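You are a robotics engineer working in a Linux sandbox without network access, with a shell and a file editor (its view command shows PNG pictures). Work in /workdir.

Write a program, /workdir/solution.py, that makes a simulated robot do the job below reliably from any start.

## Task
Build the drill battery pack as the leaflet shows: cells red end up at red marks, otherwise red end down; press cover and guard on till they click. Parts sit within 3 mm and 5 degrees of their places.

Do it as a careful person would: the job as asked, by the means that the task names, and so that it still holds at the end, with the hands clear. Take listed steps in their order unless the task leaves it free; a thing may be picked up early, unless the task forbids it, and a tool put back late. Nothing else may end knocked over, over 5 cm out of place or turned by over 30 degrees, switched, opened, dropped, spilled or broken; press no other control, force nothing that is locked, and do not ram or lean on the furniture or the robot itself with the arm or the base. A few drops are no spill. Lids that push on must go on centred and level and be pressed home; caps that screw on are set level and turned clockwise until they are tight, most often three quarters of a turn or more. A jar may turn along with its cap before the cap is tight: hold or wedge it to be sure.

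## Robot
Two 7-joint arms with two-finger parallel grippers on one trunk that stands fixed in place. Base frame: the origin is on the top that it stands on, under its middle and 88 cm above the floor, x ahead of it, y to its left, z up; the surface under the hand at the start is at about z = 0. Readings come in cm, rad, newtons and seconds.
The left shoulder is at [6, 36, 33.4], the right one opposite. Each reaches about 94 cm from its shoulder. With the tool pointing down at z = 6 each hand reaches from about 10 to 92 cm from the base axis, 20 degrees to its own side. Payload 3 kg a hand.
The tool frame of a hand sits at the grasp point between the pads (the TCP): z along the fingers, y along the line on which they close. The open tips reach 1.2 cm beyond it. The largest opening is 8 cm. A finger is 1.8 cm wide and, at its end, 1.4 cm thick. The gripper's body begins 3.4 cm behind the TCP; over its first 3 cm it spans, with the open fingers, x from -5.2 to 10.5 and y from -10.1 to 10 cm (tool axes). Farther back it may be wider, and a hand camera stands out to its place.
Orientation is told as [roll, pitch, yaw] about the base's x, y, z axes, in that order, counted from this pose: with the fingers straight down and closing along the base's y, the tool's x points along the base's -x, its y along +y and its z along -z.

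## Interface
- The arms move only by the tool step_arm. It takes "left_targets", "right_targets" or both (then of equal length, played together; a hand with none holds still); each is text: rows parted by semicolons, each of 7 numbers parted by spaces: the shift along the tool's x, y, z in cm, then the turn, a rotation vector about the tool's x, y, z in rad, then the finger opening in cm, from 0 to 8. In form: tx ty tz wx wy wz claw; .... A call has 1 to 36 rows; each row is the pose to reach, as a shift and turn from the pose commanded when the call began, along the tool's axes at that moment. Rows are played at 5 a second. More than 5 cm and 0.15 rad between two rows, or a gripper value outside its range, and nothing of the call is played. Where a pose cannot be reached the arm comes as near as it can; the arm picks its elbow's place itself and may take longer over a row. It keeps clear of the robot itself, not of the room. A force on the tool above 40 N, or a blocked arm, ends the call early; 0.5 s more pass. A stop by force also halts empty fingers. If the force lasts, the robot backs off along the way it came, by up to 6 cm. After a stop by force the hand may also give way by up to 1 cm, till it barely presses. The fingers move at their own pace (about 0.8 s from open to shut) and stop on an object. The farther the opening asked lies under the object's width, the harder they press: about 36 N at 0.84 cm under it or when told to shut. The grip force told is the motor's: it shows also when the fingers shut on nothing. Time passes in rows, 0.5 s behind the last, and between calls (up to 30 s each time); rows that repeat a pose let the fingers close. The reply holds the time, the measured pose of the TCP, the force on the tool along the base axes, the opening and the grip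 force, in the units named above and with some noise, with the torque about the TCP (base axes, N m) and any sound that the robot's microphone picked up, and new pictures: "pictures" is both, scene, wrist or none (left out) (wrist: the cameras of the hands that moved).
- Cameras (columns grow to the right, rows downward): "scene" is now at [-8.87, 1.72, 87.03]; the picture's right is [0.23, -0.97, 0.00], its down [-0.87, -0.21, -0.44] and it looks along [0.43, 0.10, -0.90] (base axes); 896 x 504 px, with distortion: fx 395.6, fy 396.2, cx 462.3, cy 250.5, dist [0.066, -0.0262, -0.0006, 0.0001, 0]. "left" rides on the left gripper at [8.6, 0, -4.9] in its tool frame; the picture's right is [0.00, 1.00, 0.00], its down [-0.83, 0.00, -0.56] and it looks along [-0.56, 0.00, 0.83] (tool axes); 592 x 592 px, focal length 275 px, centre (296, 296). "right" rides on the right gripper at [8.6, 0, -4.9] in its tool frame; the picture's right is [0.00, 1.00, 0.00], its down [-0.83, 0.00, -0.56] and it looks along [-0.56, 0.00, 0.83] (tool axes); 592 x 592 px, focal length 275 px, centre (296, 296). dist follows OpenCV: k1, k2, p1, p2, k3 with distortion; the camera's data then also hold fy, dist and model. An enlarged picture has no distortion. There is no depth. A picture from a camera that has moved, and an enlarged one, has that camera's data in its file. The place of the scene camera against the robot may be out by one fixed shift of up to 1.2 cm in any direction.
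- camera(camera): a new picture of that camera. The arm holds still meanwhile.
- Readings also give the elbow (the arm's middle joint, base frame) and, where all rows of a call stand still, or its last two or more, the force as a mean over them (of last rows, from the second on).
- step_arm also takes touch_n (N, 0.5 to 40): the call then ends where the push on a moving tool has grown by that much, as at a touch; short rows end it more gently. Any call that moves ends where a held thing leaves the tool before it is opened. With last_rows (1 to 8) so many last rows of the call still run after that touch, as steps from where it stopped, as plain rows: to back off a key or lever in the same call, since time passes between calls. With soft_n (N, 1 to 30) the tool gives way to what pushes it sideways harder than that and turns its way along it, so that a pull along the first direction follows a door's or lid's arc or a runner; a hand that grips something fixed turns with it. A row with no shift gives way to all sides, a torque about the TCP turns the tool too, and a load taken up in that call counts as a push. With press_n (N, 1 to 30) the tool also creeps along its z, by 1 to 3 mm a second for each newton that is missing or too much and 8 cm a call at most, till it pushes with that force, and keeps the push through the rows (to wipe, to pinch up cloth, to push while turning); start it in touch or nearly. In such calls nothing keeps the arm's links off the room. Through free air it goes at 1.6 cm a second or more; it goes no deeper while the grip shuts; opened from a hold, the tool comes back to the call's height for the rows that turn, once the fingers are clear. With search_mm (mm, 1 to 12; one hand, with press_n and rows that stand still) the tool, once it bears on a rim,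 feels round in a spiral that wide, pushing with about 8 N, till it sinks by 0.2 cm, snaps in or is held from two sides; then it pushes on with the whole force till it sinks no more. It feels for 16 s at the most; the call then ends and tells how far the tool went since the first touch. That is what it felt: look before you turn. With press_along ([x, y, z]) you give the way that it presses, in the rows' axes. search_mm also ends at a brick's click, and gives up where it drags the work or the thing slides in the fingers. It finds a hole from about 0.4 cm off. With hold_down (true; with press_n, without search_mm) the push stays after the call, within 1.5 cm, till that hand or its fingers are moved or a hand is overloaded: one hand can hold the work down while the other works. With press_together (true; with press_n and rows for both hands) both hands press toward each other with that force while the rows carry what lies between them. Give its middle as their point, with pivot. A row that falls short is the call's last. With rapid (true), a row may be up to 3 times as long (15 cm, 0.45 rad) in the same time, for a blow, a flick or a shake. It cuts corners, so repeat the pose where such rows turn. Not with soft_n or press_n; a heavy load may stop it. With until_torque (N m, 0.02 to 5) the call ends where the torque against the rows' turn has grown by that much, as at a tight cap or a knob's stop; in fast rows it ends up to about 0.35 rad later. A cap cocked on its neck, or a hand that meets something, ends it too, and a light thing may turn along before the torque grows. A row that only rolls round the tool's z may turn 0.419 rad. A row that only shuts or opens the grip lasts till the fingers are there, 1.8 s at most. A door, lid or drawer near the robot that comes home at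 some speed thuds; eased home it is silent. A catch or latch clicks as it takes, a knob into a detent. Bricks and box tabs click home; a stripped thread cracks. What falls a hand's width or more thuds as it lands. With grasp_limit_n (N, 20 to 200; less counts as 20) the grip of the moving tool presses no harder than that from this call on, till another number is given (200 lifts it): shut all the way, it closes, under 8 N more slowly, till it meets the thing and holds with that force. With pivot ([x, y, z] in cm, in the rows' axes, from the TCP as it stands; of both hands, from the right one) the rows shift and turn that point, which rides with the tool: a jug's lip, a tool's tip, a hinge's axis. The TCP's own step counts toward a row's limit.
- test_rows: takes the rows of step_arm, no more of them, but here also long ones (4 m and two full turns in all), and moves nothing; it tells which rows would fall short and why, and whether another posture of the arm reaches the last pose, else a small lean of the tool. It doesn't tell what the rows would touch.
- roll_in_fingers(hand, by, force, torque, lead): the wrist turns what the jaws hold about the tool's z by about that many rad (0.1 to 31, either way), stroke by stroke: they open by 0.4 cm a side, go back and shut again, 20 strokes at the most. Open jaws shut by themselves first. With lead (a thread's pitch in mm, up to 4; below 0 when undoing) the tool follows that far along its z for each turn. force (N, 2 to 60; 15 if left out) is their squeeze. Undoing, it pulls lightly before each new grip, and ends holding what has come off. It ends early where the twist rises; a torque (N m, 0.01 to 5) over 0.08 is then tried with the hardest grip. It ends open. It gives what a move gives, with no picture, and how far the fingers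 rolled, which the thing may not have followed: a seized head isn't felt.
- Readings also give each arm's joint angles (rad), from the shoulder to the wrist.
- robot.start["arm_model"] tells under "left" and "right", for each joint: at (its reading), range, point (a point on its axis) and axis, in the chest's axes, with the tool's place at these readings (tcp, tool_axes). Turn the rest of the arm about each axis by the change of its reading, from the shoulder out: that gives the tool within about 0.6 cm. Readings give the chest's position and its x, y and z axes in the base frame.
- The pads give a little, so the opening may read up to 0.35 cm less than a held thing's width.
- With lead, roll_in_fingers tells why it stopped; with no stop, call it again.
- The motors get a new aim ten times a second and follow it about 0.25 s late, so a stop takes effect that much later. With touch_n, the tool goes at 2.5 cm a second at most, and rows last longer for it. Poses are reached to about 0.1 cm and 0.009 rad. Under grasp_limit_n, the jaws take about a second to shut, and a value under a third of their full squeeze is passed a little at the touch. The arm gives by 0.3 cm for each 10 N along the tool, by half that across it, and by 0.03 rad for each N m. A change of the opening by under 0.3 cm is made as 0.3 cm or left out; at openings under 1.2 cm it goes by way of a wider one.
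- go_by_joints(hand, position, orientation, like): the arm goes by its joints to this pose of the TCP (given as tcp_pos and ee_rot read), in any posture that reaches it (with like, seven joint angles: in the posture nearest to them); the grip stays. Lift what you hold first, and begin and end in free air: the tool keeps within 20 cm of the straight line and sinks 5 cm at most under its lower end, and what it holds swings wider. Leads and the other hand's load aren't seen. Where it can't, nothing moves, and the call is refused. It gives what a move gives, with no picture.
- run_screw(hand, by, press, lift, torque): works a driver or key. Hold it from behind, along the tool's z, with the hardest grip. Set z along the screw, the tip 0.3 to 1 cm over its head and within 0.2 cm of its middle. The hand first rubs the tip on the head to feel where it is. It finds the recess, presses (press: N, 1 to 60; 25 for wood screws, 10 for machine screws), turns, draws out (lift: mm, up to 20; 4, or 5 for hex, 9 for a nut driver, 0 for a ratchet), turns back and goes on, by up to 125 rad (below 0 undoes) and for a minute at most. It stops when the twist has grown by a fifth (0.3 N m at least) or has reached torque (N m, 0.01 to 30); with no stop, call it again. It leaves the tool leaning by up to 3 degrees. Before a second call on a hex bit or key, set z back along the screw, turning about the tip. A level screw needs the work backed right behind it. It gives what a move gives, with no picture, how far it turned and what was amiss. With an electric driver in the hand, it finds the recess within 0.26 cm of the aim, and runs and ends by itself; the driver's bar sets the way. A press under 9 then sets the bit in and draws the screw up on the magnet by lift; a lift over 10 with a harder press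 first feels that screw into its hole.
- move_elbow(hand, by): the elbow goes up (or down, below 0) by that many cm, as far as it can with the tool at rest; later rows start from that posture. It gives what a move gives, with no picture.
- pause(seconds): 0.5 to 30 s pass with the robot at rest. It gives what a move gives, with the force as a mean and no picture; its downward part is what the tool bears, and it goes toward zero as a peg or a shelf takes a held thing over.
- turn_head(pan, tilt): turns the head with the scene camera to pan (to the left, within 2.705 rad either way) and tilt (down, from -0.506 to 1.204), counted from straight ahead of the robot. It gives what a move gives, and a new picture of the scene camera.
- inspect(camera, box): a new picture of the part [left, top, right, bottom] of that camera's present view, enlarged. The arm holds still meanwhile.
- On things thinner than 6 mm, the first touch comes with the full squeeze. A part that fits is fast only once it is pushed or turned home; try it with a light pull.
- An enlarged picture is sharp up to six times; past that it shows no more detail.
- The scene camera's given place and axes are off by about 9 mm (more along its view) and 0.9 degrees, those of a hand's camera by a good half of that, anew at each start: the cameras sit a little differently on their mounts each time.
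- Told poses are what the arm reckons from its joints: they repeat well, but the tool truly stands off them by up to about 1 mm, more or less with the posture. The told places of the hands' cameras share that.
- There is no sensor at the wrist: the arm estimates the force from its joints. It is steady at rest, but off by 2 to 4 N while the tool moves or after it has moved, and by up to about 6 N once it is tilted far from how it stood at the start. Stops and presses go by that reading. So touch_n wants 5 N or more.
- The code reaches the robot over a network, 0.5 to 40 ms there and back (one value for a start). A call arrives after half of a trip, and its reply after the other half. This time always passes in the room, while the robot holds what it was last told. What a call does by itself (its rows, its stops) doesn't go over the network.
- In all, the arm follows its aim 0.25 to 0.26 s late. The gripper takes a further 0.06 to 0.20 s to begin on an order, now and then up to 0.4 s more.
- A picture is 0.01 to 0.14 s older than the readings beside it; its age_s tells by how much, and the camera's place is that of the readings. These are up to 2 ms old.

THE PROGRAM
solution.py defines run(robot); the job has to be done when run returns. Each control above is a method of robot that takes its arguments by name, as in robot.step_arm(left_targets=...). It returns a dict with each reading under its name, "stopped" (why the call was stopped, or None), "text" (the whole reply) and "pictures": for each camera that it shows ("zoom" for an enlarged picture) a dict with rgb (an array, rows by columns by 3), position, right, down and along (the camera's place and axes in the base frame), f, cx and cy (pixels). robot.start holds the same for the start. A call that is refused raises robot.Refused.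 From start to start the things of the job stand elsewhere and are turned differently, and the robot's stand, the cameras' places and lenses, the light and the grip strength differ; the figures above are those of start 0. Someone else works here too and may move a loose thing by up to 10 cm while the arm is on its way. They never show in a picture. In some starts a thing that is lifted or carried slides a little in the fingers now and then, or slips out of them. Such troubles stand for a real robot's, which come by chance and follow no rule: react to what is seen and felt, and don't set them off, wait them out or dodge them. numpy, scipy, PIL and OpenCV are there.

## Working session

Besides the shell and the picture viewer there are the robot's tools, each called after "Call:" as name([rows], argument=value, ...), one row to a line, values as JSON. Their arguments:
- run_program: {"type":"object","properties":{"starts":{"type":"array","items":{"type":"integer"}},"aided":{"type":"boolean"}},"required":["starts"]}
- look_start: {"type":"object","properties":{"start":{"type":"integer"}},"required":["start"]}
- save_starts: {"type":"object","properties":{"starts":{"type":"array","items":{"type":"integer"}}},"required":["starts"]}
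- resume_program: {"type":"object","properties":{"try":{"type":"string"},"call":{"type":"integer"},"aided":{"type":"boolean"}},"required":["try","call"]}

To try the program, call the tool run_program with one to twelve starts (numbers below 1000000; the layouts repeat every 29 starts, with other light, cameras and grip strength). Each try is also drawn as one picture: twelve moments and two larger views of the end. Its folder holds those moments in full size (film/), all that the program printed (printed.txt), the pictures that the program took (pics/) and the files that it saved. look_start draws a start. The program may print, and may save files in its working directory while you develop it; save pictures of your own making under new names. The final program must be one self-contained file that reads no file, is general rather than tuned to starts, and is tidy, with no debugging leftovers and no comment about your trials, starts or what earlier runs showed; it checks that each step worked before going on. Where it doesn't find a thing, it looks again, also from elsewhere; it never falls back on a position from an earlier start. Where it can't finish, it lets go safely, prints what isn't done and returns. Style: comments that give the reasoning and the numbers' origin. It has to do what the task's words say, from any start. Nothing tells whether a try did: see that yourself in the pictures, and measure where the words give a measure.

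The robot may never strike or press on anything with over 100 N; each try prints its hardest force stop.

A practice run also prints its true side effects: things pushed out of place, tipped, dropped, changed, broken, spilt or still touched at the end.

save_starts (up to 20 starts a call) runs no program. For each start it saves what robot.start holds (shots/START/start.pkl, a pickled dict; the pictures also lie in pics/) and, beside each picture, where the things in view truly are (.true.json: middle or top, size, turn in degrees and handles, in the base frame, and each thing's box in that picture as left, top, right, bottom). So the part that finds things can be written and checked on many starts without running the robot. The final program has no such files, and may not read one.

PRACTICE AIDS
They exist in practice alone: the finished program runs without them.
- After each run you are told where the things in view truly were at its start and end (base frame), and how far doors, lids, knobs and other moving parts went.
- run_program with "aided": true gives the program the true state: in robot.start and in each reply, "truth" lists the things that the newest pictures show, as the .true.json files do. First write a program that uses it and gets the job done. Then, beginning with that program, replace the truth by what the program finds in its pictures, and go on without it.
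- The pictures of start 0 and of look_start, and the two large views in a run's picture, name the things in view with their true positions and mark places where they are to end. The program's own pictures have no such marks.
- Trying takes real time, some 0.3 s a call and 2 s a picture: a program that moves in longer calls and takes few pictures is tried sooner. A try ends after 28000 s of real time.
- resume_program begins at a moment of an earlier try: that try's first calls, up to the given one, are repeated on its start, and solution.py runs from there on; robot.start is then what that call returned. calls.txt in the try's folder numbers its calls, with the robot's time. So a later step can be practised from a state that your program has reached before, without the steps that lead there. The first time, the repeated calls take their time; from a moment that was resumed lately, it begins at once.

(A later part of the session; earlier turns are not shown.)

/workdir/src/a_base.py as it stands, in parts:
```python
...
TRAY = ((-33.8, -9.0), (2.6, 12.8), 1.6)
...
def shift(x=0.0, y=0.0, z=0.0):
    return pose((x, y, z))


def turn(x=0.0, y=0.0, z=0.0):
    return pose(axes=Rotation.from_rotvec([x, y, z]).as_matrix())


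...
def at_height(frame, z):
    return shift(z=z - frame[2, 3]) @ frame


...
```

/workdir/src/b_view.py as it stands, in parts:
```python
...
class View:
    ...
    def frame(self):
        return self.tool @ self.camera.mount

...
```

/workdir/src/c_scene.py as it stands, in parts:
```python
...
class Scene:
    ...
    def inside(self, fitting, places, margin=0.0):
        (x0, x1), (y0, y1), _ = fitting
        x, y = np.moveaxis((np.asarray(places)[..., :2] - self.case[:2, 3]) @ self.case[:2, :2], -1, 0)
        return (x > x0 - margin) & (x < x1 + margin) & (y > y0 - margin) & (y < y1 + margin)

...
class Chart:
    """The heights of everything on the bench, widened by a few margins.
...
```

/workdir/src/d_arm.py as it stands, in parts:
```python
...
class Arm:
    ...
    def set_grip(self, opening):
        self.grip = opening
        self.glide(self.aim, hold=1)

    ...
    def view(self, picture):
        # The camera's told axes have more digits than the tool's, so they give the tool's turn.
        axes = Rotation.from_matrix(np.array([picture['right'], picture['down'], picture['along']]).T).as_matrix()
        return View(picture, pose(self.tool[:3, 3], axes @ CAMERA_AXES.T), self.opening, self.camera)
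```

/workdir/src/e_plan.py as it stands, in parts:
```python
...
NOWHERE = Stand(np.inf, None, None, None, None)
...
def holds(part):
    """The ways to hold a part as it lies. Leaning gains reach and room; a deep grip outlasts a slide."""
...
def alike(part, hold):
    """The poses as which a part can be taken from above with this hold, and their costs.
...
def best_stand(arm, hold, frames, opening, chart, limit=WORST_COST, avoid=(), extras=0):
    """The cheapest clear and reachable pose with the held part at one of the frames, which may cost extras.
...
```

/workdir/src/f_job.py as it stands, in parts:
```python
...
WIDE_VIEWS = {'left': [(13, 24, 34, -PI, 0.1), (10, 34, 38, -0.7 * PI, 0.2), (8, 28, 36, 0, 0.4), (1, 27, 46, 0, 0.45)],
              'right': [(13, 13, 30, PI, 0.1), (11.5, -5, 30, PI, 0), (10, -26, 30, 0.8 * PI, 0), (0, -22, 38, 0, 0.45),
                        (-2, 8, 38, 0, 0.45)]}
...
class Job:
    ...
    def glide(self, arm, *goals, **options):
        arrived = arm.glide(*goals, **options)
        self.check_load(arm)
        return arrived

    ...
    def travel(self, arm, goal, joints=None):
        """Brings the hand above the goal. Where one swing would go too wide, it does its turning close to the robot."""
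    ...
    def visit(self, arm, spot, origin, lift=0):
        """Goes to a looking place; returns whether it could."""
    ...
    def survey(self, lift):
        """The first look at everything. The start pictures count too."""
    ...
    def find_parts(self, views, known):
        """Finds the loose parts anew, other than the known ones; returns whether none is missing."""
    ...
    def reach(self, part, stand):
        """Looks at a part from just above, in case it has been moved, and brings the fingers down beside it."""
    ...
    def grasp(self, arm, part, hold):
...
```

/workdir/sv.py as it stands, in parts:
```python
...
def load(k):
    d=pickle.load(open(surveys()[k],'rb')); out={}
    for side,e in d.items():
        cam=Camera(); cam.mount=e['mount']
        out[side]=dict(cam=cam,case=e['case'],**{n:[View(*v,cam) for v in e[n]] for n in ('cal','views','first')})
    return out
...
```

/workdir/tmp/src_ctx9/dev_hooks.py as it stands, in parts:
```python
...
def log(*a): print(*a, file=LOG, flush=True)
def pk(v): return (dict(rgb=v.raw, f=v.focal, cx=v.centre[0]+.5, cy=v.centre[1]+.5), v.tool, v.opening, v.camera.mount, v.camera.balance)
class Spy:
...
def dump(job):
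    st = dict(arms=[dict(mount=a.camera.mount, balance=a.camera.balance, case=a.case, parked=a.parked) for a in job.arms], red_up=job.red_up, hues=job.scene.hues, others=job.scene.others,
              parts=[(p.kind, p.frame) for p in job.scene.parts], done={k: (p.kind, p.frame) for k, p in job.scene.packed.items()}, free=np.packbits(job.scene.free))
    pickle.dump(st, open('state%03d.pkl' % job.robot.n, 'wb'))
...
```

```bash
cd /workdir && for f in $(grep -l "slipped out" runs/*/log.txt); do echo "== $f"; grep -B3 "slipped out" $f | cut -c1-230; done 2>/dev/null | head -90
```

```text
== runs/016_start17/log.txt
  #117 171.2 step r [28.26 34.02  4.69] o3.65 F [1.2, -1.1, 2.0] q [ 0.6  1.3  1.1  1.3 -1.2  1.2  0.1] {'touch_n': 8} 
  #118 172.5 step r [28.27 34.02  4.71] o2.15 F [1.9, -0.8, 2.4] q [ 0.6  1.3  1.1  1.3 -1.2  1.2  0.1]  
  #119 173.9 step r [28.27 34.   18.96] o0.00 F [2.1, 0.7, -0.8] q [ 0.5  1.2  1.3  1.3 -1.1  1.4  0.1]  stopped in row 4 (right hand): the held thing left the tool; the commanded pose is now the measured one
 TROUBLE the cell slipped out of the right hand
== runs/026_start118/log.txt
  #88 137.2 step r [32.23 34.31  4.43] o3.57 F [2.3, -1.1, 1.2] q [ 1.   1.   0.3  1.2 -0.3  0.9 -0.2] {'touch_n': 8} 
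  #89 138.6 step r [32.23 34.31  4.44] o2.17 F [2.4, -1.0, 1.4] q [ 1.   1.   0.3  1.2 -0.3  0.9 -0.2]  
  #90 139.9 step r [32.24 34.34 16.04] o0.00 F [0.4, 0.0, 0.4] q [ 1.   0.9  0.3  1.3 -0.3  1.1 -0.2]  stopped in row 3 (right hand): the held thing left the tool; the commanded pose is now the measured one
 TROUBLE the cell slipped out of the right hand
== runs/026_start119/log.txt
  #287 535.6 step r [44.91 14.89  2.6 ] o4.38 F [-0.7, -1.7, -0.1] q [ 1.3  0.8 -0.3  1.9 -0.5  0.5  1.9]  
 ASIDE
  #288 536.8 step r [44.89 14.87 13.28] o0.00 F [-0.3, -0.4, -1.4] q [ 1.3  0.5 -0.3  1.9 -0.5  0.7  1.8]  stopped in row 3 (right hand): the held thing left the tool; the commanded pose is now the measured one
 TROUBLE the guard slipped out of the right hand
== runs/029_start148/log.txt
  #129 224.0 step r [32.25 39.56  4.63] o3.59 F [-0.1, -0.2, 1.0] q [ 0.9  1.1  0.4  1.2 -0.4  0.7 -3.4] {'touch_n': 8} 
  #130 225.1 step r [32.26 39.57  4.65] o2.15 F [0.2, 0.2, 1.3] q [ 0.9  1.1  0.4  1.2 -0.4  0.7 -3.4]  
  #131 226.6 step r [32.27 39.56 16.05] o0.00 F [-0.1, 0.4, 0.3] q [ 0.9  0.9  0.5  1.2 -0.4  0.8 -3.4]  heard: thud | stopped in row 3 (right hand): the held thing left the tool; the commanded pose is now the measured one
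 TROUBLE the cell slipped out of the right hand
== runs/029_start165/log.txt
  #72 115.9 step r [38.43 29.25  4.44] o3.56 F [-0.8, -0.4, 0.4] q [ 1.1  0.9  0.   1.4 -0.   0.8 -0.5] {'touch_n': 8} 
  #73 117.2 step r [38.43 29.26  4.46] o2.18 F [-0.6, -0.5, 0.5] q [ 1.1  0.9  0.   1.4 -0.   0.8 -0.5]  
  #74 118.5 step r [38.41 29.23 16.08] o0.00 F [-1.3, 0.7, 0.7] q [ 1.1  0.7  0.1  1.4 -0.   1.  -0.5]  stopped in row 3 (right hand): the held thing left the tool; the commanded pose is now the measured one
 TROUBLE the cell slipped out of the right hand
--
  #270 501.6 step l [ 23.93 -11.14   3.32] o3.56 F [-1.3, -2.8, -0.7] q [1.1 0.5 0.1 2.2 0.2 0.7 0.4] {'touch_n': 8} 
  #271 502.8 step l [ 23.93 -11.14   3.31] o2.16 F [-1.1, -2.6, -0.7] q [1.1 0.5 0.1 2.2 0.2 0.7 0.4]  
  #272 504.2 step l [ 23.97 -11.08  15.93] o0.00 F [-0.4, -2.7, -1.2] q [1.1 0.2 0.1 2.2 0.1 0.9 0.5]  stopped in row 4 (left hand): the held thing left the tool; the commanded pose is now the measured one
 TROUBLE the plate slipped out of the left hand
== runs/029_start171/log.txt
  #127 210.8 step r [32.3  39.55  4.59] o3.56 F [-1.6, -0.7, 0.8] q [ 1.2  1.2 -0.   1.   0.3  0.9  1.8] {'touch_n': 8} 
  #128 212.3 step r [32.29 39.54  4.6 ] o2.16 F [-1.5, -1.1, 0.8] q [ 1.2  1.2 -0.   1.   0.3  0.9  1.8]  
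  #129 213.7 step r [32.32 39.56 15.84] o0.00 F [-1.1, -0.4, 0.1] q [ 1.2  1.  -0.   1.   0.3  1.   1.9]  stopped in row 3 (right hand): the held thing left the tool; the commanded pose is now the measured one
 TROUBLE the cell slipped out of the right hand
== runs/033_start174/log.txt
  #218 374.5 step l [31.93 49.73  2.06] o4.79 F [-0.6, -0.7, 2.1] q [-1.7 -1.2  2.1  2.8  1.6  0.8  0.8] {'touch_n': 8} 
  #219 375.8 step l [31.92 49.72  2.06] o2.13 F [-0.7, -0.7, 2.1] q [-1.7 -1.2  2.1  2.8  1.6  0.8  0.8]  
  #221 377.4 step l [31.85 49.72 13.9 ] o0.00 F [2.9, -0.2, -2.0] q [-1.4 -1.2  1.6  2.9  1.2  1.   0.8]  stopped in row 4 (left hand): the held thing left the tool; the commanded pose is now the measured one
 TROUBLE the cell slipped out of the left hand
== runs/033_start182/log.txt
  #91 167.5 step r [37.4  13.24  4.45] o2.18 F [2.1, 1.0, 0.3] q [ 1.   0.6  0.   2.1 -0.   0.5  1.6]  
  #93 169.2 step r [37.38 13.23 16.  ] o2.18 F [1.9, 0.3, -1.1] q [ 1.   0.3  0.   2.1 -0.   0.7  1.6]  
  #94 172.9 go_b r [34.51 12.25 15.66] o0.00 F [1.1, 0.4, -0.4] q [ 0.8  0.3  0.3  2.2 -0.1  0.7 -0.3]  heard: thud | stopped (right hand): the held thing left the tool; the commanded pose is now the measured one
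 TROUBLE the cell slipped out of the right hand
== runs/033_start188/log.txt
  #74 116.2 step r [38.53 29.3   4.42] o3.57 F [0.4, 1.5, 1.2] q [ 1.1  0.9 -0.   1.4  0.   0.8 -0.5] {'touch_n': 8} 
  #75 117.5 step r [38.53 29.3   4.43] o2.19 F [0.6, 1.6, 1.6] q [ 1.1  0.9 -0.   1.4  0.   0.8 -0.5]  
  #77 118.8 step r [38.45 29.24 15.78] o0.00 F [1.0, 2.1, 1.1] q [ 1.1  0.7  0.   1.4  0.   1.  -0.5]  stopped in row 4 (right hand): the held thing left the tool; the commanded pose is now the measured one
 TROUBLE the cell slipped out of the right hand
== runs/033_start200/log.txt
 ASIDE
  #258 459.6 step r [27.04 24.49 16.03] o3.37 F [0.5, 0.0, -0.6] q [ 0.8  0.5  0.5  1.9  0.   0.7 -1.4]  
  #259 461.0 go_b r [28.15 22.64 16.12] o0.00 F [-0.2, -0.3, -1.2] q [ 0.7  0.5  0.5  1.9  0.   0.8 -1.6]  stopped (right hand): the held thing left the tool; the commanded pose is now the measured one
 TROUBLE the guard slipped out of the right hand
```

```bash
cd /workdir && ls runs/033_start188/*.pkl; grep -v '^  #' runs/033_start188/log.txt | tail -42 | cut -c1-250 | head -24
```

```text
runs/033_start188/state040.pkl
runs/033_start188/views040.pkl
runs/033_start188/views091.pkl
runs/033_start188/views101.pkl
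runs/033_start188/views122.pkl
runs/033_start188/views132.pkl
runs/033_start188/views190.pkl
runs/033_start188/views200.pkl
runs/033_start188/views253.pkl
runs/033_start188/views263.pkl
runs/033_start188/views358.pkl
runs/033_start188/views368.pkl
runs/033_start188/views389.pkl
runs/033_start188/views399.pkl
runs/033_start188/views420.pkl
runs/033_start188/views430.pkl
runs/033_start188/views451.pkl
runs/033_start188/views461.pkl
runs/033_start188/views480.pkl
runs/033_start188/views490.pkl
runs/033_start188/views509.pkl
runs/033_start188/views519.pkl
runs/033_start188/views538.pkl
runs/033_start188/views548.pkl
 found False [('co', 37.5, -9.3, 1.0), ('pl', 19.6, -11.1, 1.0), ('gu', 20.6, 29.7, 0.92)]
 found True [('co', 37.5, -9.3, 1.0), ('pl', 19.6, -11.1, 1.0), ('gu', 20.6, 29.7, 0.92), ('ce', 36.0, 27.1, -1.0)]
STEP (2, -1) after call 399 cpu 95
 route 8.3 cell [36.  27.1  3. ] [ 0.  0. -1.] r c4.2 tilt0.00 yaw60 gap 1.4 -> l c1.7 tilt0.00 yaw-90
  refit 0.27 [0.125 0.028 0.   ] [ 0.    -0.001 -0.   ]
 TROUBLE the cell is not where it was
  cells [0.0, 0.94, 0.52, 0.0, 0.82, 0.0, 0.0, 0.94, 0.0, 0.94, 0.68, 0.0, 0.87, 0.0, 0.0, 0.94, 0.0, 0.0, 0.68, 0.0] 0
 found True [('co', 37.5, -9.3, 1.0), ('pl', 19.6, -11.1, 1.0), ('gu', 20.6, 29.7, 0.92), ('ce', 36.0, 27.1, -1.0)]
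 found True [('co', 37.5, -9.3, 1.0), ('pl', 19.6, -11.1, 1.0), ('gu', 20.6, 29.7, 0.91), ('ce', 36.0, 27.0, -1.0)]
STEP (2, -1) after call 430 cpu 103
 route 8.3 cell [36.  27.   3.1] [-0. -0. -1.] l c4.5 tilt0.25 yaw-0 gap 1.4 -> r c1.1 tilt0.00 yaw-90
  refit 0.21 [ 0.005  0.085 -0.001] [ 0.001 -0.    -0.   ]
 TROUBLE the cell is not where it was
  cells [0.0, 0.94, 0.44, 0.0, 0.76, 0.0, 0.0, 0.94, 0.0, 0.94, 0.66, 0.0, 0.79, 0.0, 0.0, 0.94, 0.0, 0.0, 0.67, 0.0] 0
 found False [('co', 37.5, -9.3, 1.0), ('pl', 19.6, -11.1, 1.0), ('gu', 20.5, 29.7, 0.92)]
 found True [('co', 37.5, -9.3, 1.0), ('pl', 19.6, -11.1, 1.0), ('gu', 20.5, 29.7, 0.92), ('ce', 36.0, 27.1, -1.0)]
STEP (2, -1) after call 461 cpu 110
 route 10.4 cell [36.  27.1  3. ] [ 0. -0. -1.] r c6.2 tilt0.00 yaw90 gap 1.4 -> l c1.7 tilt0.00 yaw-90
  refit 0.28 [ 0.183 -0.119  0.   ] [ 0.    -0.    -0.001]
 TROUBLE the cell is not where it was
  cells [0.0, 0.94, 0.71, 0.0, 0.95, 0.0, 0.0, 0.94, 0.0, 0.94, 0.74, 0.0, 0.95, 0.0, 0.0, 0.94, 0.0, 0.0, 0.74, 0.0] 0
 found True [('co', 37.5, -9.3, 1.0), ('pl', 19.6, -11.1, 1.0), ('gu', 20.6, 29.7, 0.91), ('ce', 36.1, 27.1, -1.0)]
 found True [('co', 37.5, -9.3, 1.0), ('pl', 19.6, -11.1, 1.0), ('gu', 20.6, 29.7, 0.91), ('ce', 35.9, 27.1, -1.0)]
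STEP (2, -1) after call 490 cpu 118
```

```bash
cd /workdir && cat build.sh && cat src/dev_sv2.py && python - <<'E'
import json,glob
f=sorted(glob.glob('shots/14/pics/*right.true.json'))[0]
d=json.load(open(f))
print(type(d), d if not isinstance(d,(list,dict)) else '')
L=d if isinstance(d,list) else d.get('things',d)
for t in L: print(json.dumps(t)[:330])
f=sorted(glob.glob('shots/14/pics/*scene.true.json'))[0]
d=json.load(open(f)); L=d if isinstance(d,list) else d.get('things',d)
for t in L:
    if 'guard' in json.dumps(t): print(json.dumps(t))
E
```

```text
#!/bin/bash
# build.sh [dev files...] ; no argument = final
cd /workdir; cat src/[a-f]_*.py "$@" > solution.py; python -c "import ast;ast.parse(open('solution.py').read())"; wc -l solution.py

def run(robot):
    try:
        job = Job(Spy(robot)); job.survey(); dump(job); log('END cpu %.0f' % time.process_time())
    except Exception: log(traceback.format_exc()); raise
<class 'dict'> 
{"name": "pack cell", "centre": [28.7, 49.4, 2.2], "size": [2.2, 2.2, 4.3], "yaw": 60.0, "tilt": 0, "foot_top_z": [0.0, 4.3]}
{"name": "pack cell", "centre": [32.3, 39.6, 3.1], "size": [2.2, 2.2, 4.3], "yaw": 90.0, "tilt": 180, "foot_top_z": [0.9, 5.2]}
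{"name": "pack cell", "centre": [28.6, 33.6, 3.1], "size": [2.2, 2.2, 4.3], "yaw": 131.0, "tilt": 0, "foot_top_z": [0.9, 5.2]}
{"name": "pack cell", "centre": [32.3, 29.2, 3.1], "size": [2.2, 2.2, 4.3], "yaw": -90.0, "tilt": 0, "foot_top_z": [0.9, 5.2]}
{"name": "pack cell", "centre": [32.3, 24.0, 3.1], "size": [2.2, 2.2, 4.3], "yaw": 90.0, "tilt": 180, "foot_top_z": [0.9, 5.2]}
{"name": "pack cell", "centre": [35.5, 48.9, 2.2], "size": [2.2, 2.2, 4.3], "yaw": -100.0, "tilt": 0, "foot_top_z": [0.0, 4.3]}
{"name": "pack cell", "centre": [46.2, 42.5, 1.1], "size": [2.2, 2.2, 4.3], "yaw": 88.0, "tilt": 90, "foot_top_z": [-0.4, 2.7]}
{"name": "pack cell", "centre": [38.5, 34.4, 3.1], "size": [2.2, 2.2, 4.3], "yaw": 90.0, "tilt": 180, "foot_top_z": [0.9, 5.2]}
{"name": "pack cell", "centre": [38.5, 29.2, 3.1], "size": [2.2, 2.2, 4.3], "yaw": 90.0, "tilt": 180, "foot_top_z": [0.9, 5.2]}
{"name": "pack cell", "centre": [40.4, 18.5, 3.1], "size": [2.2, 2.2, 4.3], "yaw": -55.0, "tilt": 0, "foot_top_z": [0.9, 5.2], "box": [468, 3, 522, 48]}
{"name": "link plate", "centre": [19.4, -11.0, 3.0], "size": [15.4, 6.8, 4.5], "yaw": -26.0, "tilt": 5, "foot_top_z": [0.0, 6.1]}
{"name": "pack cover", "centre": [37.4, -9.2, 4.5], "size": [17.1, 8.3, 7.2], "yaw": -90.0, "tilt": 0, "foot_top_z": [0.9, 8.1], "box": [66, 0, 284, 51]}
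{"name": "contact guard", "centre": [20.3, 29.8, 1.6], "size": [3.4, 3.0, 1.5], "yaw": 32.0, "tilt": 24, "foot_top_z": [0.0, 3.2]}
{"name": "tire inflator air chuck", "centre": [54.0, 2.0, 14.3], "size": [2.5, 2.5, 3.6], "yaw": -90.0, "tilt": 0, "foot_top_z": [12.5, 16.1], "box": [300, 196, 333, 237]}
{"name": "tire inflator plug", "centre": [69.7, 15.0, 20.0], "size": [2.8, 3.2, 3.4], "yaw": -90.0, "tilt": 90, "foot_top_z": [18.4, 21.6], "box": [427, 362, 469, 409]}
{"name": "tire inflator", "centre": [53.8, 10.0, 8.2], "size": [22.0, 11.3, 16.3], "yaw": -90.0, "tilt": 0, "foot_top_z": [0.0, 16.3], "handles": [[54.0, 13.0, 15.5]], "box": [280, 128, 533, 257]}
{"name": "contact guard", "centre": [20.3, 29.8, 1.6], "size": [3.4, 3.0, 1.5], "yaw": 32.0, "tilt": 24, "foot_top_z": [0.0, 3.2], "box": [555, 313, 560, 324]}
```

```bash
cd /workdir && cat > src/dev_drop.py <<'E'

def run(robot):
    try: drops(Spy(robot))
    except Exception: log(traceback.format_exc()); raise
def drops(robot):
    job = Job(robot); job.survey(0); dump(job)
    rng = np.random.default_rng(int(abs(job.right.case[0, 3])*1e5))
    def drop(kind, where):
        sc = job.scene
        parts = [p for p in sc.parts if p.kind == kind and (p.upright or kind != 'cell')]
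        if kind == 'cell': parts = [p for p in parts if sc.inside(TRAY, p.frame[:3, 3])] or parts
        if not parts: return
        part = parts[rng.integers(len(parts))]
        st = NOWHERE; chart = Chart(sc)
        for hold in sorted(holds(part), key=lambda h: h.cost)[:12]:
            for arm in job.arms:
                fr, ex = alike(part, hold); s = best_stand(arm, hold, fr, hold.opening, chart, 12, (), np.array(ex)+hold.cost)
                if s.cost < st.cost: st = s
        if not st.arm: log('no pick', kind); return
        arm = st.arm
        try:
            job.reach(part, st); job.grasp(arm, part, st.hold)
            goal = at_height(arm.aim, rng.uniform(12, 16)); job.glide(arm, goal)
            if where == 'case':
                goal = goal.copy(); goal[:2, 3] = sc.case[:2, 3] + rng.uniform(-1, 1, 2)*(3, 7); goal[2, 3] = 16; job.travel(arm, goal); job.glide(arm, goal)
            else:
                goal = shift(*rng.uniform(-2, 2, 2), 0) @ goal @ turn(*rng.uniform(-.3, .3, 2), 0); job.glide(arm, goal)
            arm.load = None; arm.set_grip(8); arm.glide(arm.aim, hold=6); log('DROPPED', kind, where, arm.tool[:3, 3])
        except Trouble: arm.load = None; arm.set_grip(8)
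        sc.parts.remove(part); gone.append(part)
    for n, todo in enumerate([(('guard', 0), ('cell', 0)), (('guard', 0), ('cell', 0)), (('guard', 0), ('cell', 'case')), (('plate', 0), ('cell', 0)), (('cover', 0), ('guard', 'case'), ('cell', 0))]):
        gone = []
        for kind, where in todo:
            drop(kind, where)
        truths = []; cam = robot.r.camera
        views = []
        for arm in job.arms:
            for spot in WIDE_VIEWS[arm.side]:
                if job.visit(arm, spot, arm.case[:2, 3], 0):
                    r = robot.camera(camera=arm.side); views.append(arm.view(r['pictures'][arm.side])); truths += [t for t in r.get('truth', []) if t['name'] in ('pack cell', 'link plate', 'pack cover', 'contact guard')]
        uniq = {}
        for t in truths: t.pop('box', None); uniq[t['name'], tuple(np.round(t['centre']))] = t
        pickle.dump(([pk(v) for v in views], list(uniq.values()), job.scene.case), open('drop%d.pkl' % n, 'wb'))
        log('TRUTH', [(t['name'][-4:], t['centre'], t['tilt']) for t in uniq.values() if t['tilt'] not in (0, 180) or t['name'] != 'pack cell' or t['centre'][2] > 3.2])
        job.scene.parts = []
        job.find_parts(views, [])
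        bad = {t['name'][-5:] for t in uniq.values() if t['name'] != 'pack cell' and t['tilt'] > 35}
        job.scene.parts = [p for p in job.scene.parts if p.kind not in bad]
E
./build.sh src/dev_hooks.py src/dev_drop.py
```

```text
1950 solution.py
```

Call:
run_program(starts=[0,4,7,8,9,10,16,17], aided=true)

```text
start 0: the program ran to its end; ended at 387 s after 237 calls; force stops 0; side effects: none; picture: runs/034_start0/film.png
truly, at the start (base frame, cm): pack cell middle [31.5, 50.6, 1.1], turned 177.0 degrees; pack cell middle [32.3, 39.6, 3.1], turned 90.0 degrees; pack cell middle [32.3, 34.4, 3.1], turned -90.0 degrees; pack cell middle [32.3, 29.2, 3.1], turned -90.0 degrees; pack cell middle [32.3, 24.0, 3.1], turned 90.0 degrees; pack cell middle [38.5, 44.8, 3.1], turned -90.0 degrees; pack cell middle [47.0, 39.3, 1.1], turned 91.0 degrees; pack cell middle [38.5, 34.4, 3.1], turned 90.0 degrees; pack cell middle [38.5, 29.2, 3.1], turned 90.0 degrees; pack cell middle [42.7, 17.4, 3.1], turned 23.0 degrees; link plate middle [18.1, -5.4, 3.0], turned -19.0 degrees; pack cover middle [39.8, -9.2, 4.5], turned -94.0 degrees; contact guard middle [41.7, 4.6, 1.7], turned 141.0 degrees; tire inflator air chuck middle [54.0, 2.0, 14.3], turned -90.0 degrees; tire inflator plug middle [69.7, 15.0, 20.0], turned -90.0 degrees; tire inflator middle [53.8, 10.0, 8.2], turned -90.0 degrees
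truly, at the end (base frame, cm): pack cell middle [31.5, 50.6, 1.1], turned 177.0 degrees; pack cell middle [35.1, 41.5, 2.5], turned 158.0 degrees; pack cell middle [32.3, 34.4, 3.1], turned -90.0 degrees; pack cell middle [12.9, 30.2, 1.1], turned 166.0 degrees; pack cell middle [35.8, 24.8, 2.5], turned 125.0 degrees; pack cell middle [40.7, 53.8, 1.1], turned 39.0 degrees; pack cell middle [47.0, 39.3, 1.1], turned 91.0 degrees; pack cell middle [38.5, 34.4, 3.1], turned 90.0 degrees; pack cell middle [29.5, 17.5, 4.3], turned 162.0 degrees; pack cell middle [42.7, 17.4, 3.1], turned 23.0 degrees; link plate middle [17.3, -4.3, 2.9], turned -36.0 degrees; pack cover middle [43.7, -9.3, 4.4], turned -99.0 degrees; contact guard middle [41.7, 4.6, 1.7], turned 141.0 degrees; arbor press lever middle [59.9, -37.3, 35.0], turned to -0.0 degrees (shut 0.0, open 110.0); ball pressurizer cap middle [65.0, 37.0, 22.8], turned 90.0 degrees; bench vise moving jaw middle [34.0, -73.4, 8.7], slid to 0.0 (shut -4.0, open 5.9)
truly, parts that move: tire inflator start button slides from 0 (shut) to 4 (open) mm: -0 at the start, -0 to -0 on the way, -0 at the end; hydraulic press ram slides from 0 (shut) to 70 (open) mm: 0 at the start, 0 to 0 on the way, 0 at the end; tire inflator pressure dial turns from 0 (shut) to 120 (open) degrees: 0 at the start, 0 to 0 on the way, 0 at the end; arbor press lever turns from 0 (shut) to 110 (open) degrees: -0 at the start, -0 to -0 on the way, -0 at the end; bench vise moving jaw slides from -40 (shut) to 59 (open) mm: 0 at the start, 0 to 0 on the way, 0 at the end

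start 4: the program ran to its end; ended at 378 s after 229 calls; force stops 0; side effects: none; picture: runs/034_start4/film.png
truly, at the start (base frame, cm): pack cell middle [32.3, 44.8, 3.1], turned -90.0 degrees; pack cell middle [32.3, 39.6, 3.1], turned 90.0 degrees; pack cell middle [28.8, 34.6, 3.1], turned -135.0 degrees; pack cell middle [29.0, 28.0, 3.1], turned 154.0 degrees; pack cell middle [32.3, 24.0, 3.1], turned 90.0 degrees; pack cell middle [44.3, 37.3, 2.2], turned 171.0 degrees; pack cell middle [38.5, 39.6, 3.1], turned -90.0 degrees; pack cell middle [38.5, 34.4, 3.1], turned 90.0 degrees; pack cell middle [38.5, 29.2, 3.1], turned 90.0 degrees; pack cell middle [37.0, 12.9, 3.1], turned -93.0 degrees; link plate middle [22.1, -10.9, 3.2], turned 17.0 degrees; pack cover middle [37.4, -9.2, 4.5], turned -90.0 degrees; contact guard middle [35.4, 18.3, 1.7], turned 53.0 degrees; tire inflator air chuck middle [54.0, 2.0, 14.3], turned -90.0 degrees; tire inflator plug middle [69.7, 15.0, 20.0], turned -90.0 degrees; hydraulic press ram middle [57.0, 72.0, 26.8], slid to 0.0 (shut 0.0, open 7.0)
truly, at the end (base frame, cm): pack cell middle [9.3, 45.9, 1.1], turned 179.0 degrees; pack cell middle [35.7, 45.0, 2.5], turned 156.0 degrees; pack cell middle [28.8, 34.6, 3.1], turned -135.0 degrees; pack cell middle [26.6, 30.2, 2.0], turned -132.0 degrees; pack cell middle [31.9, 24.9, 2.5], turned 168.0 degrees; pack cell middle [44.3, 37.3, 2.2], turned 171.0 degrees; pack cell middle [38.5, 39.6, 3.1], turned -90.0 degrees; pack cell middle [27.0, 7.3, 5.5], turned 90.0 degrees; pack cell middle [38.5, 29.2, 3.1], turned 90.0 degrees; pack cell middle [37.0, 12.9, 3.1], turned -93.0 degrees; link plate middle [23.8, -12.7, 3.2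], turned 17.0 degrees; pack cover middle [34.8, -8.3, 4.7], turned -97.0 degrees; contact guard middle [35.4, 18.3, 1.7], turned 53.0 degrees; arbor press lever middle [59.9, -37.3, 35.0], turned to -0.0 degrees (shut 0.0, open 110.0); ball pressurizer cap middle [65.0, 37.0, 22.8], turned 90.0 degrees; bench vise moving jaw middle [34.0, -73.4, 8.7], slid to 0.0 (shut -4.0, open 5.9)
truly, parts that move: hydraulic press ram slides from 0 (shut) to 70 (open) mm: 0 at the start, 0 to 0 on the way, 0 at the end; arbor press lever turns from 0 (shut) to 110 (open) degrees: -0 at the start, -0 to -0 on the way, -0 at the end; tire inflator pressure dial turns from 0 (shut) to 120 (open) degrees: 0 at the start, 0 to 0 on the way, 0 at the end; tire inflator start button slides from 0 (shut) to 4 (open) mm: -0 at the start, -0 to -0 on the way, -0 at the end; bench vise moving jaw slides from -40 (shut) to 59 (open) mm: 0 at the start, 0 to 0 on the way, 0 at the end

start 7: the program ran to its end; ended at 397 s after 246 calls; force stops 0; side effects: none; picture: runs/034_start7/film.png
truly, at the start (base frame, cm): pack cell middle [32.3, 34.8, 3.1], turned -90.0 degrees; pack cell middle [32.3, 29.6, 3.1], turned 90.0 degrees; pack cell middle [32.3, 24.4, 3.1], turned -90.0 degrees; pack cell middle [32.3, 19.2, 3.1], turned -90.0 degrees; pack cell middle [32.3, 14.0, 3.1], turned 90.0 degrees; pack cell middle [38.5, 34.8, 3.1], turned -90.0 degrees; pack cell middle [38.5, 29.6, 3.1], turned -90.0 degrees; pack cell middle [38.5, 24.4, 3.1], turned 90.0 degrees; pack cell middle [38.5, 19.2, 3.1], turned 90.0 degrees; pack cell middle [46.0, 19.5, 1.1], turned 93.0 degrees; link plate middle [20.0, -15.0, 3.1], turned 158.0 degrees; pack cover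 middle [39.0, -17.6, 4.5], turned 92.0 degrees; contact guard middle [24.2, 17.0, 1.7], turned 2.0 degrees; hydraulic press ram middle [57.0, 62.0, 26.8], slid to 0.0 (shut 0.0, open 7.0); tire inflator plug middle [69.7, 5.0, 20.0], turned -90.0 degrees; ball pressurizer cap middle [65.0, 27.0, 22.8], turned 90.0 degrees
truly, at the end (base frame, cm): pack cell middle [34.8, 35.5, 2.5], turned -100.0 degrees; pack cell middle [32.3, 29.6, 3.1], turned 90.0 degrees; pack cell middle [31.7, 23.5, 2.5], turned -25.0 degrees; pack cell middle [32.3, 19.2, 3.1], turned -90.0 degrees; pack cell middle [32.3, 14.0, 3.1], turned 90.0 degrees; pack cell middle [40.8, 34.4, 2.4], turned -98.0 degrees; pack cell middle [38.5, 29.6, 3.1], turned -90.0 degrees; pack cell middle [38.5, 24.4, 3.1], turned 90.0 degrees; pack cell middle [35.9, 22.4, 2.5], turned 51.0 degrees; pack cell middle [46.0, 19.5, 1.1], turned 93.0 degrees; link plate middle [18.2, -13.9, 2.9], turned 176.0 degrees; pack cover middle [37.4, -19.7, 4.5], turned 94.0 degrees; contact guard middle [26.2, 15.0, 1.7], turned -8.0 degrees; arbor press lever middle [60.0, -47.3, 35.0], turned to -0.0 degrees (shut 0.0, open 110.0); ball pressurizer cap middle [65.0, 27.0, 22.8], turned 90.0 degrees; arbor press ram middle [65.0, -54.0, 24.8], slid to -0.0 (shut 0.0, open 6.0)
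truly, parts that move: hydraulic press ram slides from 0 (shut) to 70 (open) mm: 0 at the start, 0 to 0 on the way, 0 at the end; tire inflator pressure dial turns from 0 (shut) to 120 (open) degrees: 0 at the start, 0 to 0 on the way, 0 at the end; arbor press lever turns from 0 (shut) to 110 (open) degrees: -0 at the start, -0 to -0 on the way, -0 at the end; tire inflator start button slides from 0 (shut) to 4 (open) mm: -0 at the start, -0 to -0 on the way, -0 at the end; arbor press ram slides from 0 (shut) to 60 (open) mm: -0 at the start, -0 to -0 on the way, -0 at the end; locks drawer slides from 0 (shut) to 352 (open) mm: 0 at the start, 0 to 0 on the way, 0 at the end

start 8: the program ran to its end; ended at 416 s after 256 calls; force stops 0; side effects: wj bp cell4 was dropped, not set down; wj bp links was dropped, not set down; wj bp cell2 was dropped, not set down; picture: runs/034_start8/film.png
truly, at the start (base frame, cm): pack cell middle [28.9, 46.5, 1.1], turned 1.0 degrees; pack cell middle [32.3, 34.6, 3.1], turned 90.0 degrees; pack cell middle [28.5, 26.4, 3.1], turned 23.0 degrees; pack cell middle [32.3, 24.2, 3.1], turned -90.0 degrees; pack cell middle [32.3, 19.0, 3.1], turned 90.0 degrees; pack cell middle [38.9, 44.2, 2.2], turned -10.0 degrees; pack cell middle [46.6, 36.6, 1.1], turned -90.0 degrees; pack cell middle [38.5, 29.4, 3.1], turned 90.0 degrees; pack cell middle [38.5, 24.2, 3.1], turned 90.0 degrees; pack cell middle [37.4, 13.2, 3.1], turned 35.0 degrees; link plate middle [22.2, -16.4, 3.2], turned 140.0 degrees; pack cover middle [37.4, -14.2, 4.5], turned -90.0 degrees; contact guard middle [27.7, -3.7, 1.7], turned -178.0 degrees; tire inflator plug middle [69.7, 10.0, 20.0], turned -90.0 degrees; hydraulic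 press ram middle [57.0, 67.0, 26.8], slid to 0.0 (shut 0.0, open 7.0); tire inflator air chuck middle [54.0, -3.0, 14.3], turned -90.0 degrees
truly, at the end (base frame, cm): pack cell middle [28.4, 46.4, 1.1], turned 1.0 degrees; pack cell middle [34.0, 44.4, 1.1], turned -64.0 degrees; pack cell middle [28.5, 26.4, 3.1], turned 23.0 degrees; pack cell middle [33.6, 29.6, 2.5], turned -171.0 degrees; pack cell middle [25.7, 10.0, 4.3], turned 171.0 degrees; pack cell middle [38.9, 44.2, 2.2], turned -10.0 degrees; pack cell middle [46.6, 36.6, 1.1], turned -90.0 degrees; pack cell middle [38.5, 29.4, 3.1], turned 90.0 degrees; pack cell middle [39.8, 17.7, 2.5], turned 16.0 degrees; pack cell middle [37.4, 13.2, 3.1], turned 35.0 degrees; link plate middle [23.7, -17.1, 3.2], turned 141.0 degrees; pack cover middle [36.0, -11.3, 4.5], turned -89.0 degrees; contact guard middle [27.9, -10.7, 1.7], turned 173.0 degrees; arbor press lever middle [59.9, -42.3, 35.0], turned to -0.0 degrees (shut 0.0, open 110.0); ball pressurizer cap middle [65.0, 32.0, 22.8], turned 90.0 degrees; arbor press ram middle [65.0, -49.0, 24.8], slid to -0.0 (shut 0.0, open 6.0)
truly, parts that move: hydraulic press ram slides from 0 (shut) to 70 (open) mm: 0 at the start, 0 to 0 on the way, 0 at the end; tire inflator pressure dial turns from 0 (shut) to 120 (open) degrees: 0 at the start, 0 to 0 on the way, 0 at the end; arbor press lever turns from 0 (shut) to 110 (open) degrees: -0 at the start, -0 to -0 on the way, -0 at the end; tire inflator start button slides from 0 (shut) to 4 (open) mm: -0 at the start, -0 to -0 on the way, -0 at the end; arbor press ram slides from 0 (shut) to 60 (open) mm: -0 at the start, -0 to -0 on the way, -0 at the end

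start 9: the program ran to its end; ended at 413 s after 251 calls; force stops 0; side effects: none; picture: runs/034_start9/film.png
truly, at the start (base frame, cm): pack cell middle [32.3, 44.8, 3.1], turned -90.0 degrees; pack cell middle [32.3, 39.6, 3.1], turned 90.0 degrees; pack cell middle [32.3, 34.4, 3.1], turned -90.0 degrees; pack cell middle [32.3, 29.2, 3.1], turned -90.0 degrees; pack cell middle [32.3, 24.0, 3.1], turned 90.0 degrees; pack cell middle [38.0, 51.5, 1.1], turned 176.0 degrees; pack cell middle [38.5, 39.6, 3.1], turned -90.0 degrees; pack cell middle [38.5, 34.4, 3.1], turned 90.0 degrees; pack cell middle [38.5, 29.2, 3.1], turned 90.0 degrees; pack cell middle [34.9, 18.9, 3.1], turned -26.0 degrees; link plate middle [20.5, -10.9, 3.2], turned -122.0 degrees; pack cover middle [37.4, -9.2, 4.5], turned -90.0 degrees; contact guard middle [43.8, 39.3, 1.3], turned -91.0 degrees; tire inflator air chuck middle [54.0, 2.0, 14.3], turned -90.0 degrees; ball pressurizer cap middle [65.0, 37.0, 22.8], turned 90.0 degrees; tire inflator middle [53.8, 10.0, 8.2], turned -90.0 degrees
truly, at the end (base frame, cm): pack cell middle [32.3, 44.8, 3.1], turned -90.0 degrees; pack cell middle [25.4, 38.9, 2.0], turned -121.0 degrees; pack cell middle [33.7, 36.3, 2.5], turned -16.0 degrees; pack cell middle [31.0, 32.4, 2.5], turned -90.0 degrees; pack cell middle [32.6, 26.4, 2.5], turned -180.0 degrees; pack cell middle [38.0, 51.5, 1.1], turned 176.0 degrees; pack cell middle [36.8, 37.9, 2.5], turned 11.0 degrees; pack cell middle [38.5, 34.4, 3.1], turned 90.0 degrees; pack cell middle [34.5, 17.1, 2.0], turned -20.0 degrees; pack cell middle [38.5, 17.6, 2.0], turned 86.0 degrees; link plate middle [17.7, -11.8, 2.9], turned -116.0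 degrees; pack cover middle [38.2, -7.4, 4.5], turned -88.0 degrees; contact guard middle [46.3, 36.2, 0.8], turned 55.0 degrees; arbor press lever middle [59.9, -37.3, 35.0], turned to -0.0 degrees (shut 0.0, open 110.0); ball pressurizer cap middle [65.0, 37.0, 22.8], turned 90.0 degrees; bench vise moving jaw middle [34.0, -73.4, 8.7], slid to 0.0 (shut -4.0, open 5.9)
truly, parts that move: hydraulic press ram slides from 0 (shut) to 70 (open) mm: 0 at the start, 0 to 0 on the way, 0 at the end; tire inflator start button slides from 0 (shut) to 4 (open) mm: -0 at the start, -0 to -0 on the way, -0 at the end; tire inflator pressure dial turns from 0 (shut) to 120 (open) degrees: 0 at the start, 0 to 0 on the way, 0 at the end; arbor press lever turns from 0 (shut) to 110 (open) degrees: -0 at the start, -0 to -0 on the way, -0 at the end; spanners drawer slides from 0 (shut) to 352 (open) mm: 0 at the start, 0 to 0 on the way, 0 at the end; bench vise moving jaw slides from -40 (shut) to 59 (open) mm: 0 at the start, 0 to 0 on the way, 0 at the end

start 10: the program ran to its end; ended at 401 s after 245 calls; force stops 0; side effects: none; picture: runs/034_start10/film.png
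truly, at the start (base frame, cm): pack cell middle [30.9, 41.5, 1.1], turned -1.0 degrees; pack cell middle [32.3, 29.6, 3.1], turned 90.0 degrees; pack cell middle [28.7, 23.4, 3.1], turned 93.0 degrees; pack cell middle [29.1, 18.0, 3.1], turned 67.0 degrees; pack cell middle [32.3, 14.0, 3.1], turned 90.0 degrees; pack cell middle [41.6, 35.7, 3.1], turned 53.0 degrees; pack cell middle [41.9, 31.4, 3.1], turned -115.0 degrees; pack cell middle [38.5, 24.4, 3.1], turned 90.0 degrees; pack cell middle [38.5, 19.2, 3.1], turned 90.0 degrees; pack cell middle [46.0, 13.5, 1.1], turned 90.0 degrees; link plate middle [23.9, -11.7, 3.2], turned 10.0 degrees; pack cover middle [40.2, -22.4, 4.5], turned 96.0 degrees; contact guard middle [41.9, -7.6, 1.7], turned -86.0 degrees; hydraulic press ram middle [57.0, 62.0, 26.8], slid to 0.0 (shut 0.0, open 7.0); tire inflator air chuck middle [54.0, -8.0, 14.3], turned -90.0 degrees; tire inflator plug middle [69.7, 5.0, 20.0], turned -90.0 degrees
truly, at the end (base frame, cm): pack cell middle [30.9, 41.5, 1.1], turned -1.0 degrees; pack cell middle [29.9, 7.6, 4.2], turned 115.0 degrees; pack cell middle [28.7, 23.4, 3.1], turned 93.0 degrees; pack cell middle [29.1, 18.0, 3.1], turned 67.0 degrees; pack cell middle [34.2, 15.9, 3.6], turned 88.0 degrees; pack cell middle [41.6, 35.7, 3.1], turned 53.0 degrees; pack cell middle [41.9, 31.4, 3.1], turned -115.0 degrees; pack cell middle [59.2, 25.2, 1.1], turned 24.0 degrees; pack cell middle [49.5, 18.1, 1.1], turned -60.0 degrees; pack cell middle [46.0, 13.5, 1.1], turned 90.0 degrees; link plate middle [24.3, -12.2, 3.2], turned 6.0 degrees; pack cover middle [36.7, -20.0, 4.5], turned 94.0 degrees; contact guard middle [41.9, -7.6, 1.7], turned -86.0 degrees; arbor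 press lever middle [60.0, -47.3, 35.0], turned to -0.0 degrees (shut 0.0, open 110.0); ball pressurizer cap middle [65.0, 27.0, 22.8], turned 90.0 degrees; arbor press ram middle [65.0, -54.0, 24.8], slid to -0.0 (shut 0.0, open 6.0)
truly, parts that move: hydraulic press ram slides from 0 (shut) to 70 (open) mm: 0 at the start, 0 to 0 on the way, 0 at the end; tire inflator pressure dial turns from 0 (shut) to 120 (open) degrees: 0 at the start, 0 to 0 on the way, 0 at the end; arbor press lever turns from 0 (shut) to 110 (open) degrees: -0 at the start, -0 to -0 on the way, -0 at the end; tire inflator start button slides from 0 (shut) to 4 (open) mm: -0 at the start, -0 to -0 on the way, -0 at the end; arbor press ram slides from 0 (shut) to 60 (open) mm: -0 at the start, -0 to -0 on the way, -0 at the end

start 16: the program ran to its end; ended at 386 s after 237 calls; force stops 0; side effects: none; picture: runs/034_start16/film.png
truly, at the start (base frame, cm): pack cell middle [32.3, 44.8, 3.1], turned -90.0 degrees; pack cell middle [32.3, 39.6, 3.1], turned 90.0 degrees; pack cell middle [32.3, 34.4, 3.1], turned -90.0 degrees; pack cell middle [32.3, 29.2, 3.1], turned -90.0 degrees; pack cell middle [32.3, 24.0, 3.1], turned 90.0 degrees; pack cell middle [30.3, 49.4, 2.2], turned -75.0 degrees; pack cell middle [38.5, 39.6, 3.1], turned -90.0 degrees; pack cell middle [38.5, 34.4, 3.1], turned 90.0 degrees; pack cell middle [38.5, 29.2, 3.1], turned 90.0 degrees; pack cell middle [39.9, 16.2, 3.1], turned 126.0 degrees; link plate middle [22.5, -16.1, 3.2], turned 126.0 degrees; pack cover middle [37.4, -9.2, 4.5], turned -90.0 degrees; contact guard middle [23.2, 0.3, 1.7], turned 170.0 degrees; tire inflator plug middle [69.7, 15.0, 20.0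], turned -90.0 degrees; hydraulic press ram middle [57.0, 72.0, 26.8], slid to 0.0 (shut 0.0, open 7.0); tire inflator air chuck middle [54.0, 2.0, 14.3], turned -90.0 degrees
truly, at the end (base frame, cm): pack cell middle [39.9, 9.5, 2.0], turned -56.0 degrees; pack cell middle [32.3, 39.6, 3.1], turned 90.0 degrees; pack cell middle [32.3, 34.4, 3.1], turned -90.0 degrees; pack cell middle [32.3, 29.2, 3.1], turned -90.0 degrees; pack cell middle [36.4, 25.7, 2.5], turned 151.0 degrees; pack cell middle [30.3, 49.4, 2.2], turned -75.0 degrees; pack cell middle [36.8, 41.7, 2.5], turned -155.0 degrees; pack cell middle [59.3, 36.5, 1.1], turned 9.0 degrees; pack cell middle [40.8, 28.8, 2.4], turned 85.0 degrees; pack cell middle [45.9, 18.0, 1.1], turned 74.0 degrees; link plate middle [20.6, -15.0, 3.2], turned 124.0 degrees; pack cover middle [34.3, -5.2, 4.5], turned -94.0 degrees; contact guard middle [23.2, 0.3, 1.7], turned 170.0 degrees; arbor press lever middle [59.9, -37.3, 35.0], turned to -0.0 degrees (shut 0.0, open 110.0); ball pressurizer cap middle [65.0, 37.0, 22.8], turned 90.0 degrees; bench vise moving jaw middle [34.0, -73.4, 8.7], slid to 0.0 (shut -4.0, open 5.9)
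truly, parts that move: hydraulic press ram slides from 0 (shut) to 70 (open) mm: 0 at the start, 0 to 0 on the way, 0 at the end; tire inflator pressure dial turns from 0 (shut) to 120 (open) degrees: 0 at the start, 0 to 0 on the way, 0 at the end; tire inflator start button slides from 0 (shut) to 4 (open) mm: -0 at the start, -0 to -0 on the way, -0 at the end; spanners drawer slides from 0 (shut) to 352 (open) mm: 0 at the start, 0 to 0 on the way, 0 at the end; arbor press lever turns from 0 (shut) to 110 (open) degrees: -0 at the start, -0 to -0 on the way, -0 at the end; bench vise moving jaw slides from -40 (shut) to 59 (open) mm: 0 at the start, 0 to 0 on the way, 0 at the end

start 17: the program ran to its end; ended at 399 s after 244 calls; force stops 0; side effects: none; picture: runs/034_start17/film.png
truly, at the start (base frame, cm): pack cell middle [28.2, 46.5, 3.1], turned 10.0 degrees; pack cell middle [32.3, 39.6, 3.1], turned 90.0 degrees; pack cell middle [28.3, 34.0, 3.1], turned 33.0 degrees; pack cell middle [29.0, 29.5, 3.1], turned 169.0 degrees; pack cell middle [32.3, 24.0, 3.1], turned 90.0 degrees; pack cell middle [41.8, 43.5, 3.1], turned -122.0 degrees; pack cell middle [44.5, 38.9, 2.2], turned 143.0 degrees; pack cell middle [38.5, 34.4, 3.1], turned 90.0 degrees; pack cell middle [38.5, 29.2, 3.1], turned 90.0 degrees; pack cell middle [35.7, 16.5, 3.1], turned -68.0 degrees; link plate middle [22.7, -7.6, 3.2], turned 167.0 degrees; pack cover middle [37.4, -9.2, 4.5], turned -90.0 degrees; contact guard middle [36.6, 5.9, 1.7], turned 156.0 degrees; tire inflator air chuck middle [54.0, 2.0, 14.3], turned -90.0 degrees; tire inflator plug middle [69.7, 15.0, 20.0], turned -90.0 degrees; tire inflator middle [53.8, 10.0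, 8.2], turned -90.0 degrees
truly, at the end (base frame, cm): pack cell middle [28.2, 46.5, 3.1], turned 10.0 degrees; pack cell middle [38.3, 19.9, 2.0], turned 105.0 degrees; pack cell middle [28.3, 34.0, 3.1], turned 33.0 degrees; pack cell middle [29.0, 29.5, 3.1], turned 169.0 degrees; pack cell middle [32.6, 27.2, 2.5], turned -170.0 degrees; pack cell middle [41.8, 43.5, 3.1], turned -122.0 degrees; pack cell middle [44.5, 38.9, 2.2], turned 143.0 degrees; pack cell middle [33.2, 37.1, 2.5], turned 57.0 degrees; pack cell middle [71.3, 28.5, 1.1], turned -4.0 degrees; pack cell middle [35.8, 16.4, 3.1], turned -69.0 degrees; link plate middle [23.9, -7.0, 3.2], turned 173.0 degrees; pack cover middle [31.1, -10.0, 4.7], turned -89.0 degrees; contact guard middle [38.3, 7.0, 1.7], turned -180.0 degrees; arbor press lever middle [59.9, -37.3, 35.0], turned to -0.0 degrees (shut 0.0, open 110.0); ball pressurizer cap middle [65.0, 37.0, 22.8], turned 90.0 degrees; bench vise moving jaw middle [34.0, -73.4, 8.7], slid to 0.0 (shut -4.0, open 5.9)
truly, parts that move: tire inflator start button slides from 0 (shut) to 4 (open) mm: -0 at the start, -0 to -0 on the way, -0 at the end; tire inflator pressure dial turns from 0 (shut) to 120 (open) degrees: 0 at the start, 0 to 0 on the way, 0 at the end; hydraulic press ram slides from 0 (shut) to 70 (open) mm: 0 at the start, 0 to 0 on the way, 0 at the end; bench vise moving jaw slides from -40 (shut) to 59 (open) mm: 0 at the start, 0 to 0 on the way, 0 at the end; arbor press lever turns from 0 (shut) to 110 (open) degrees: -0 at the start, -0 to -0 on the way, -0 at the end
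```

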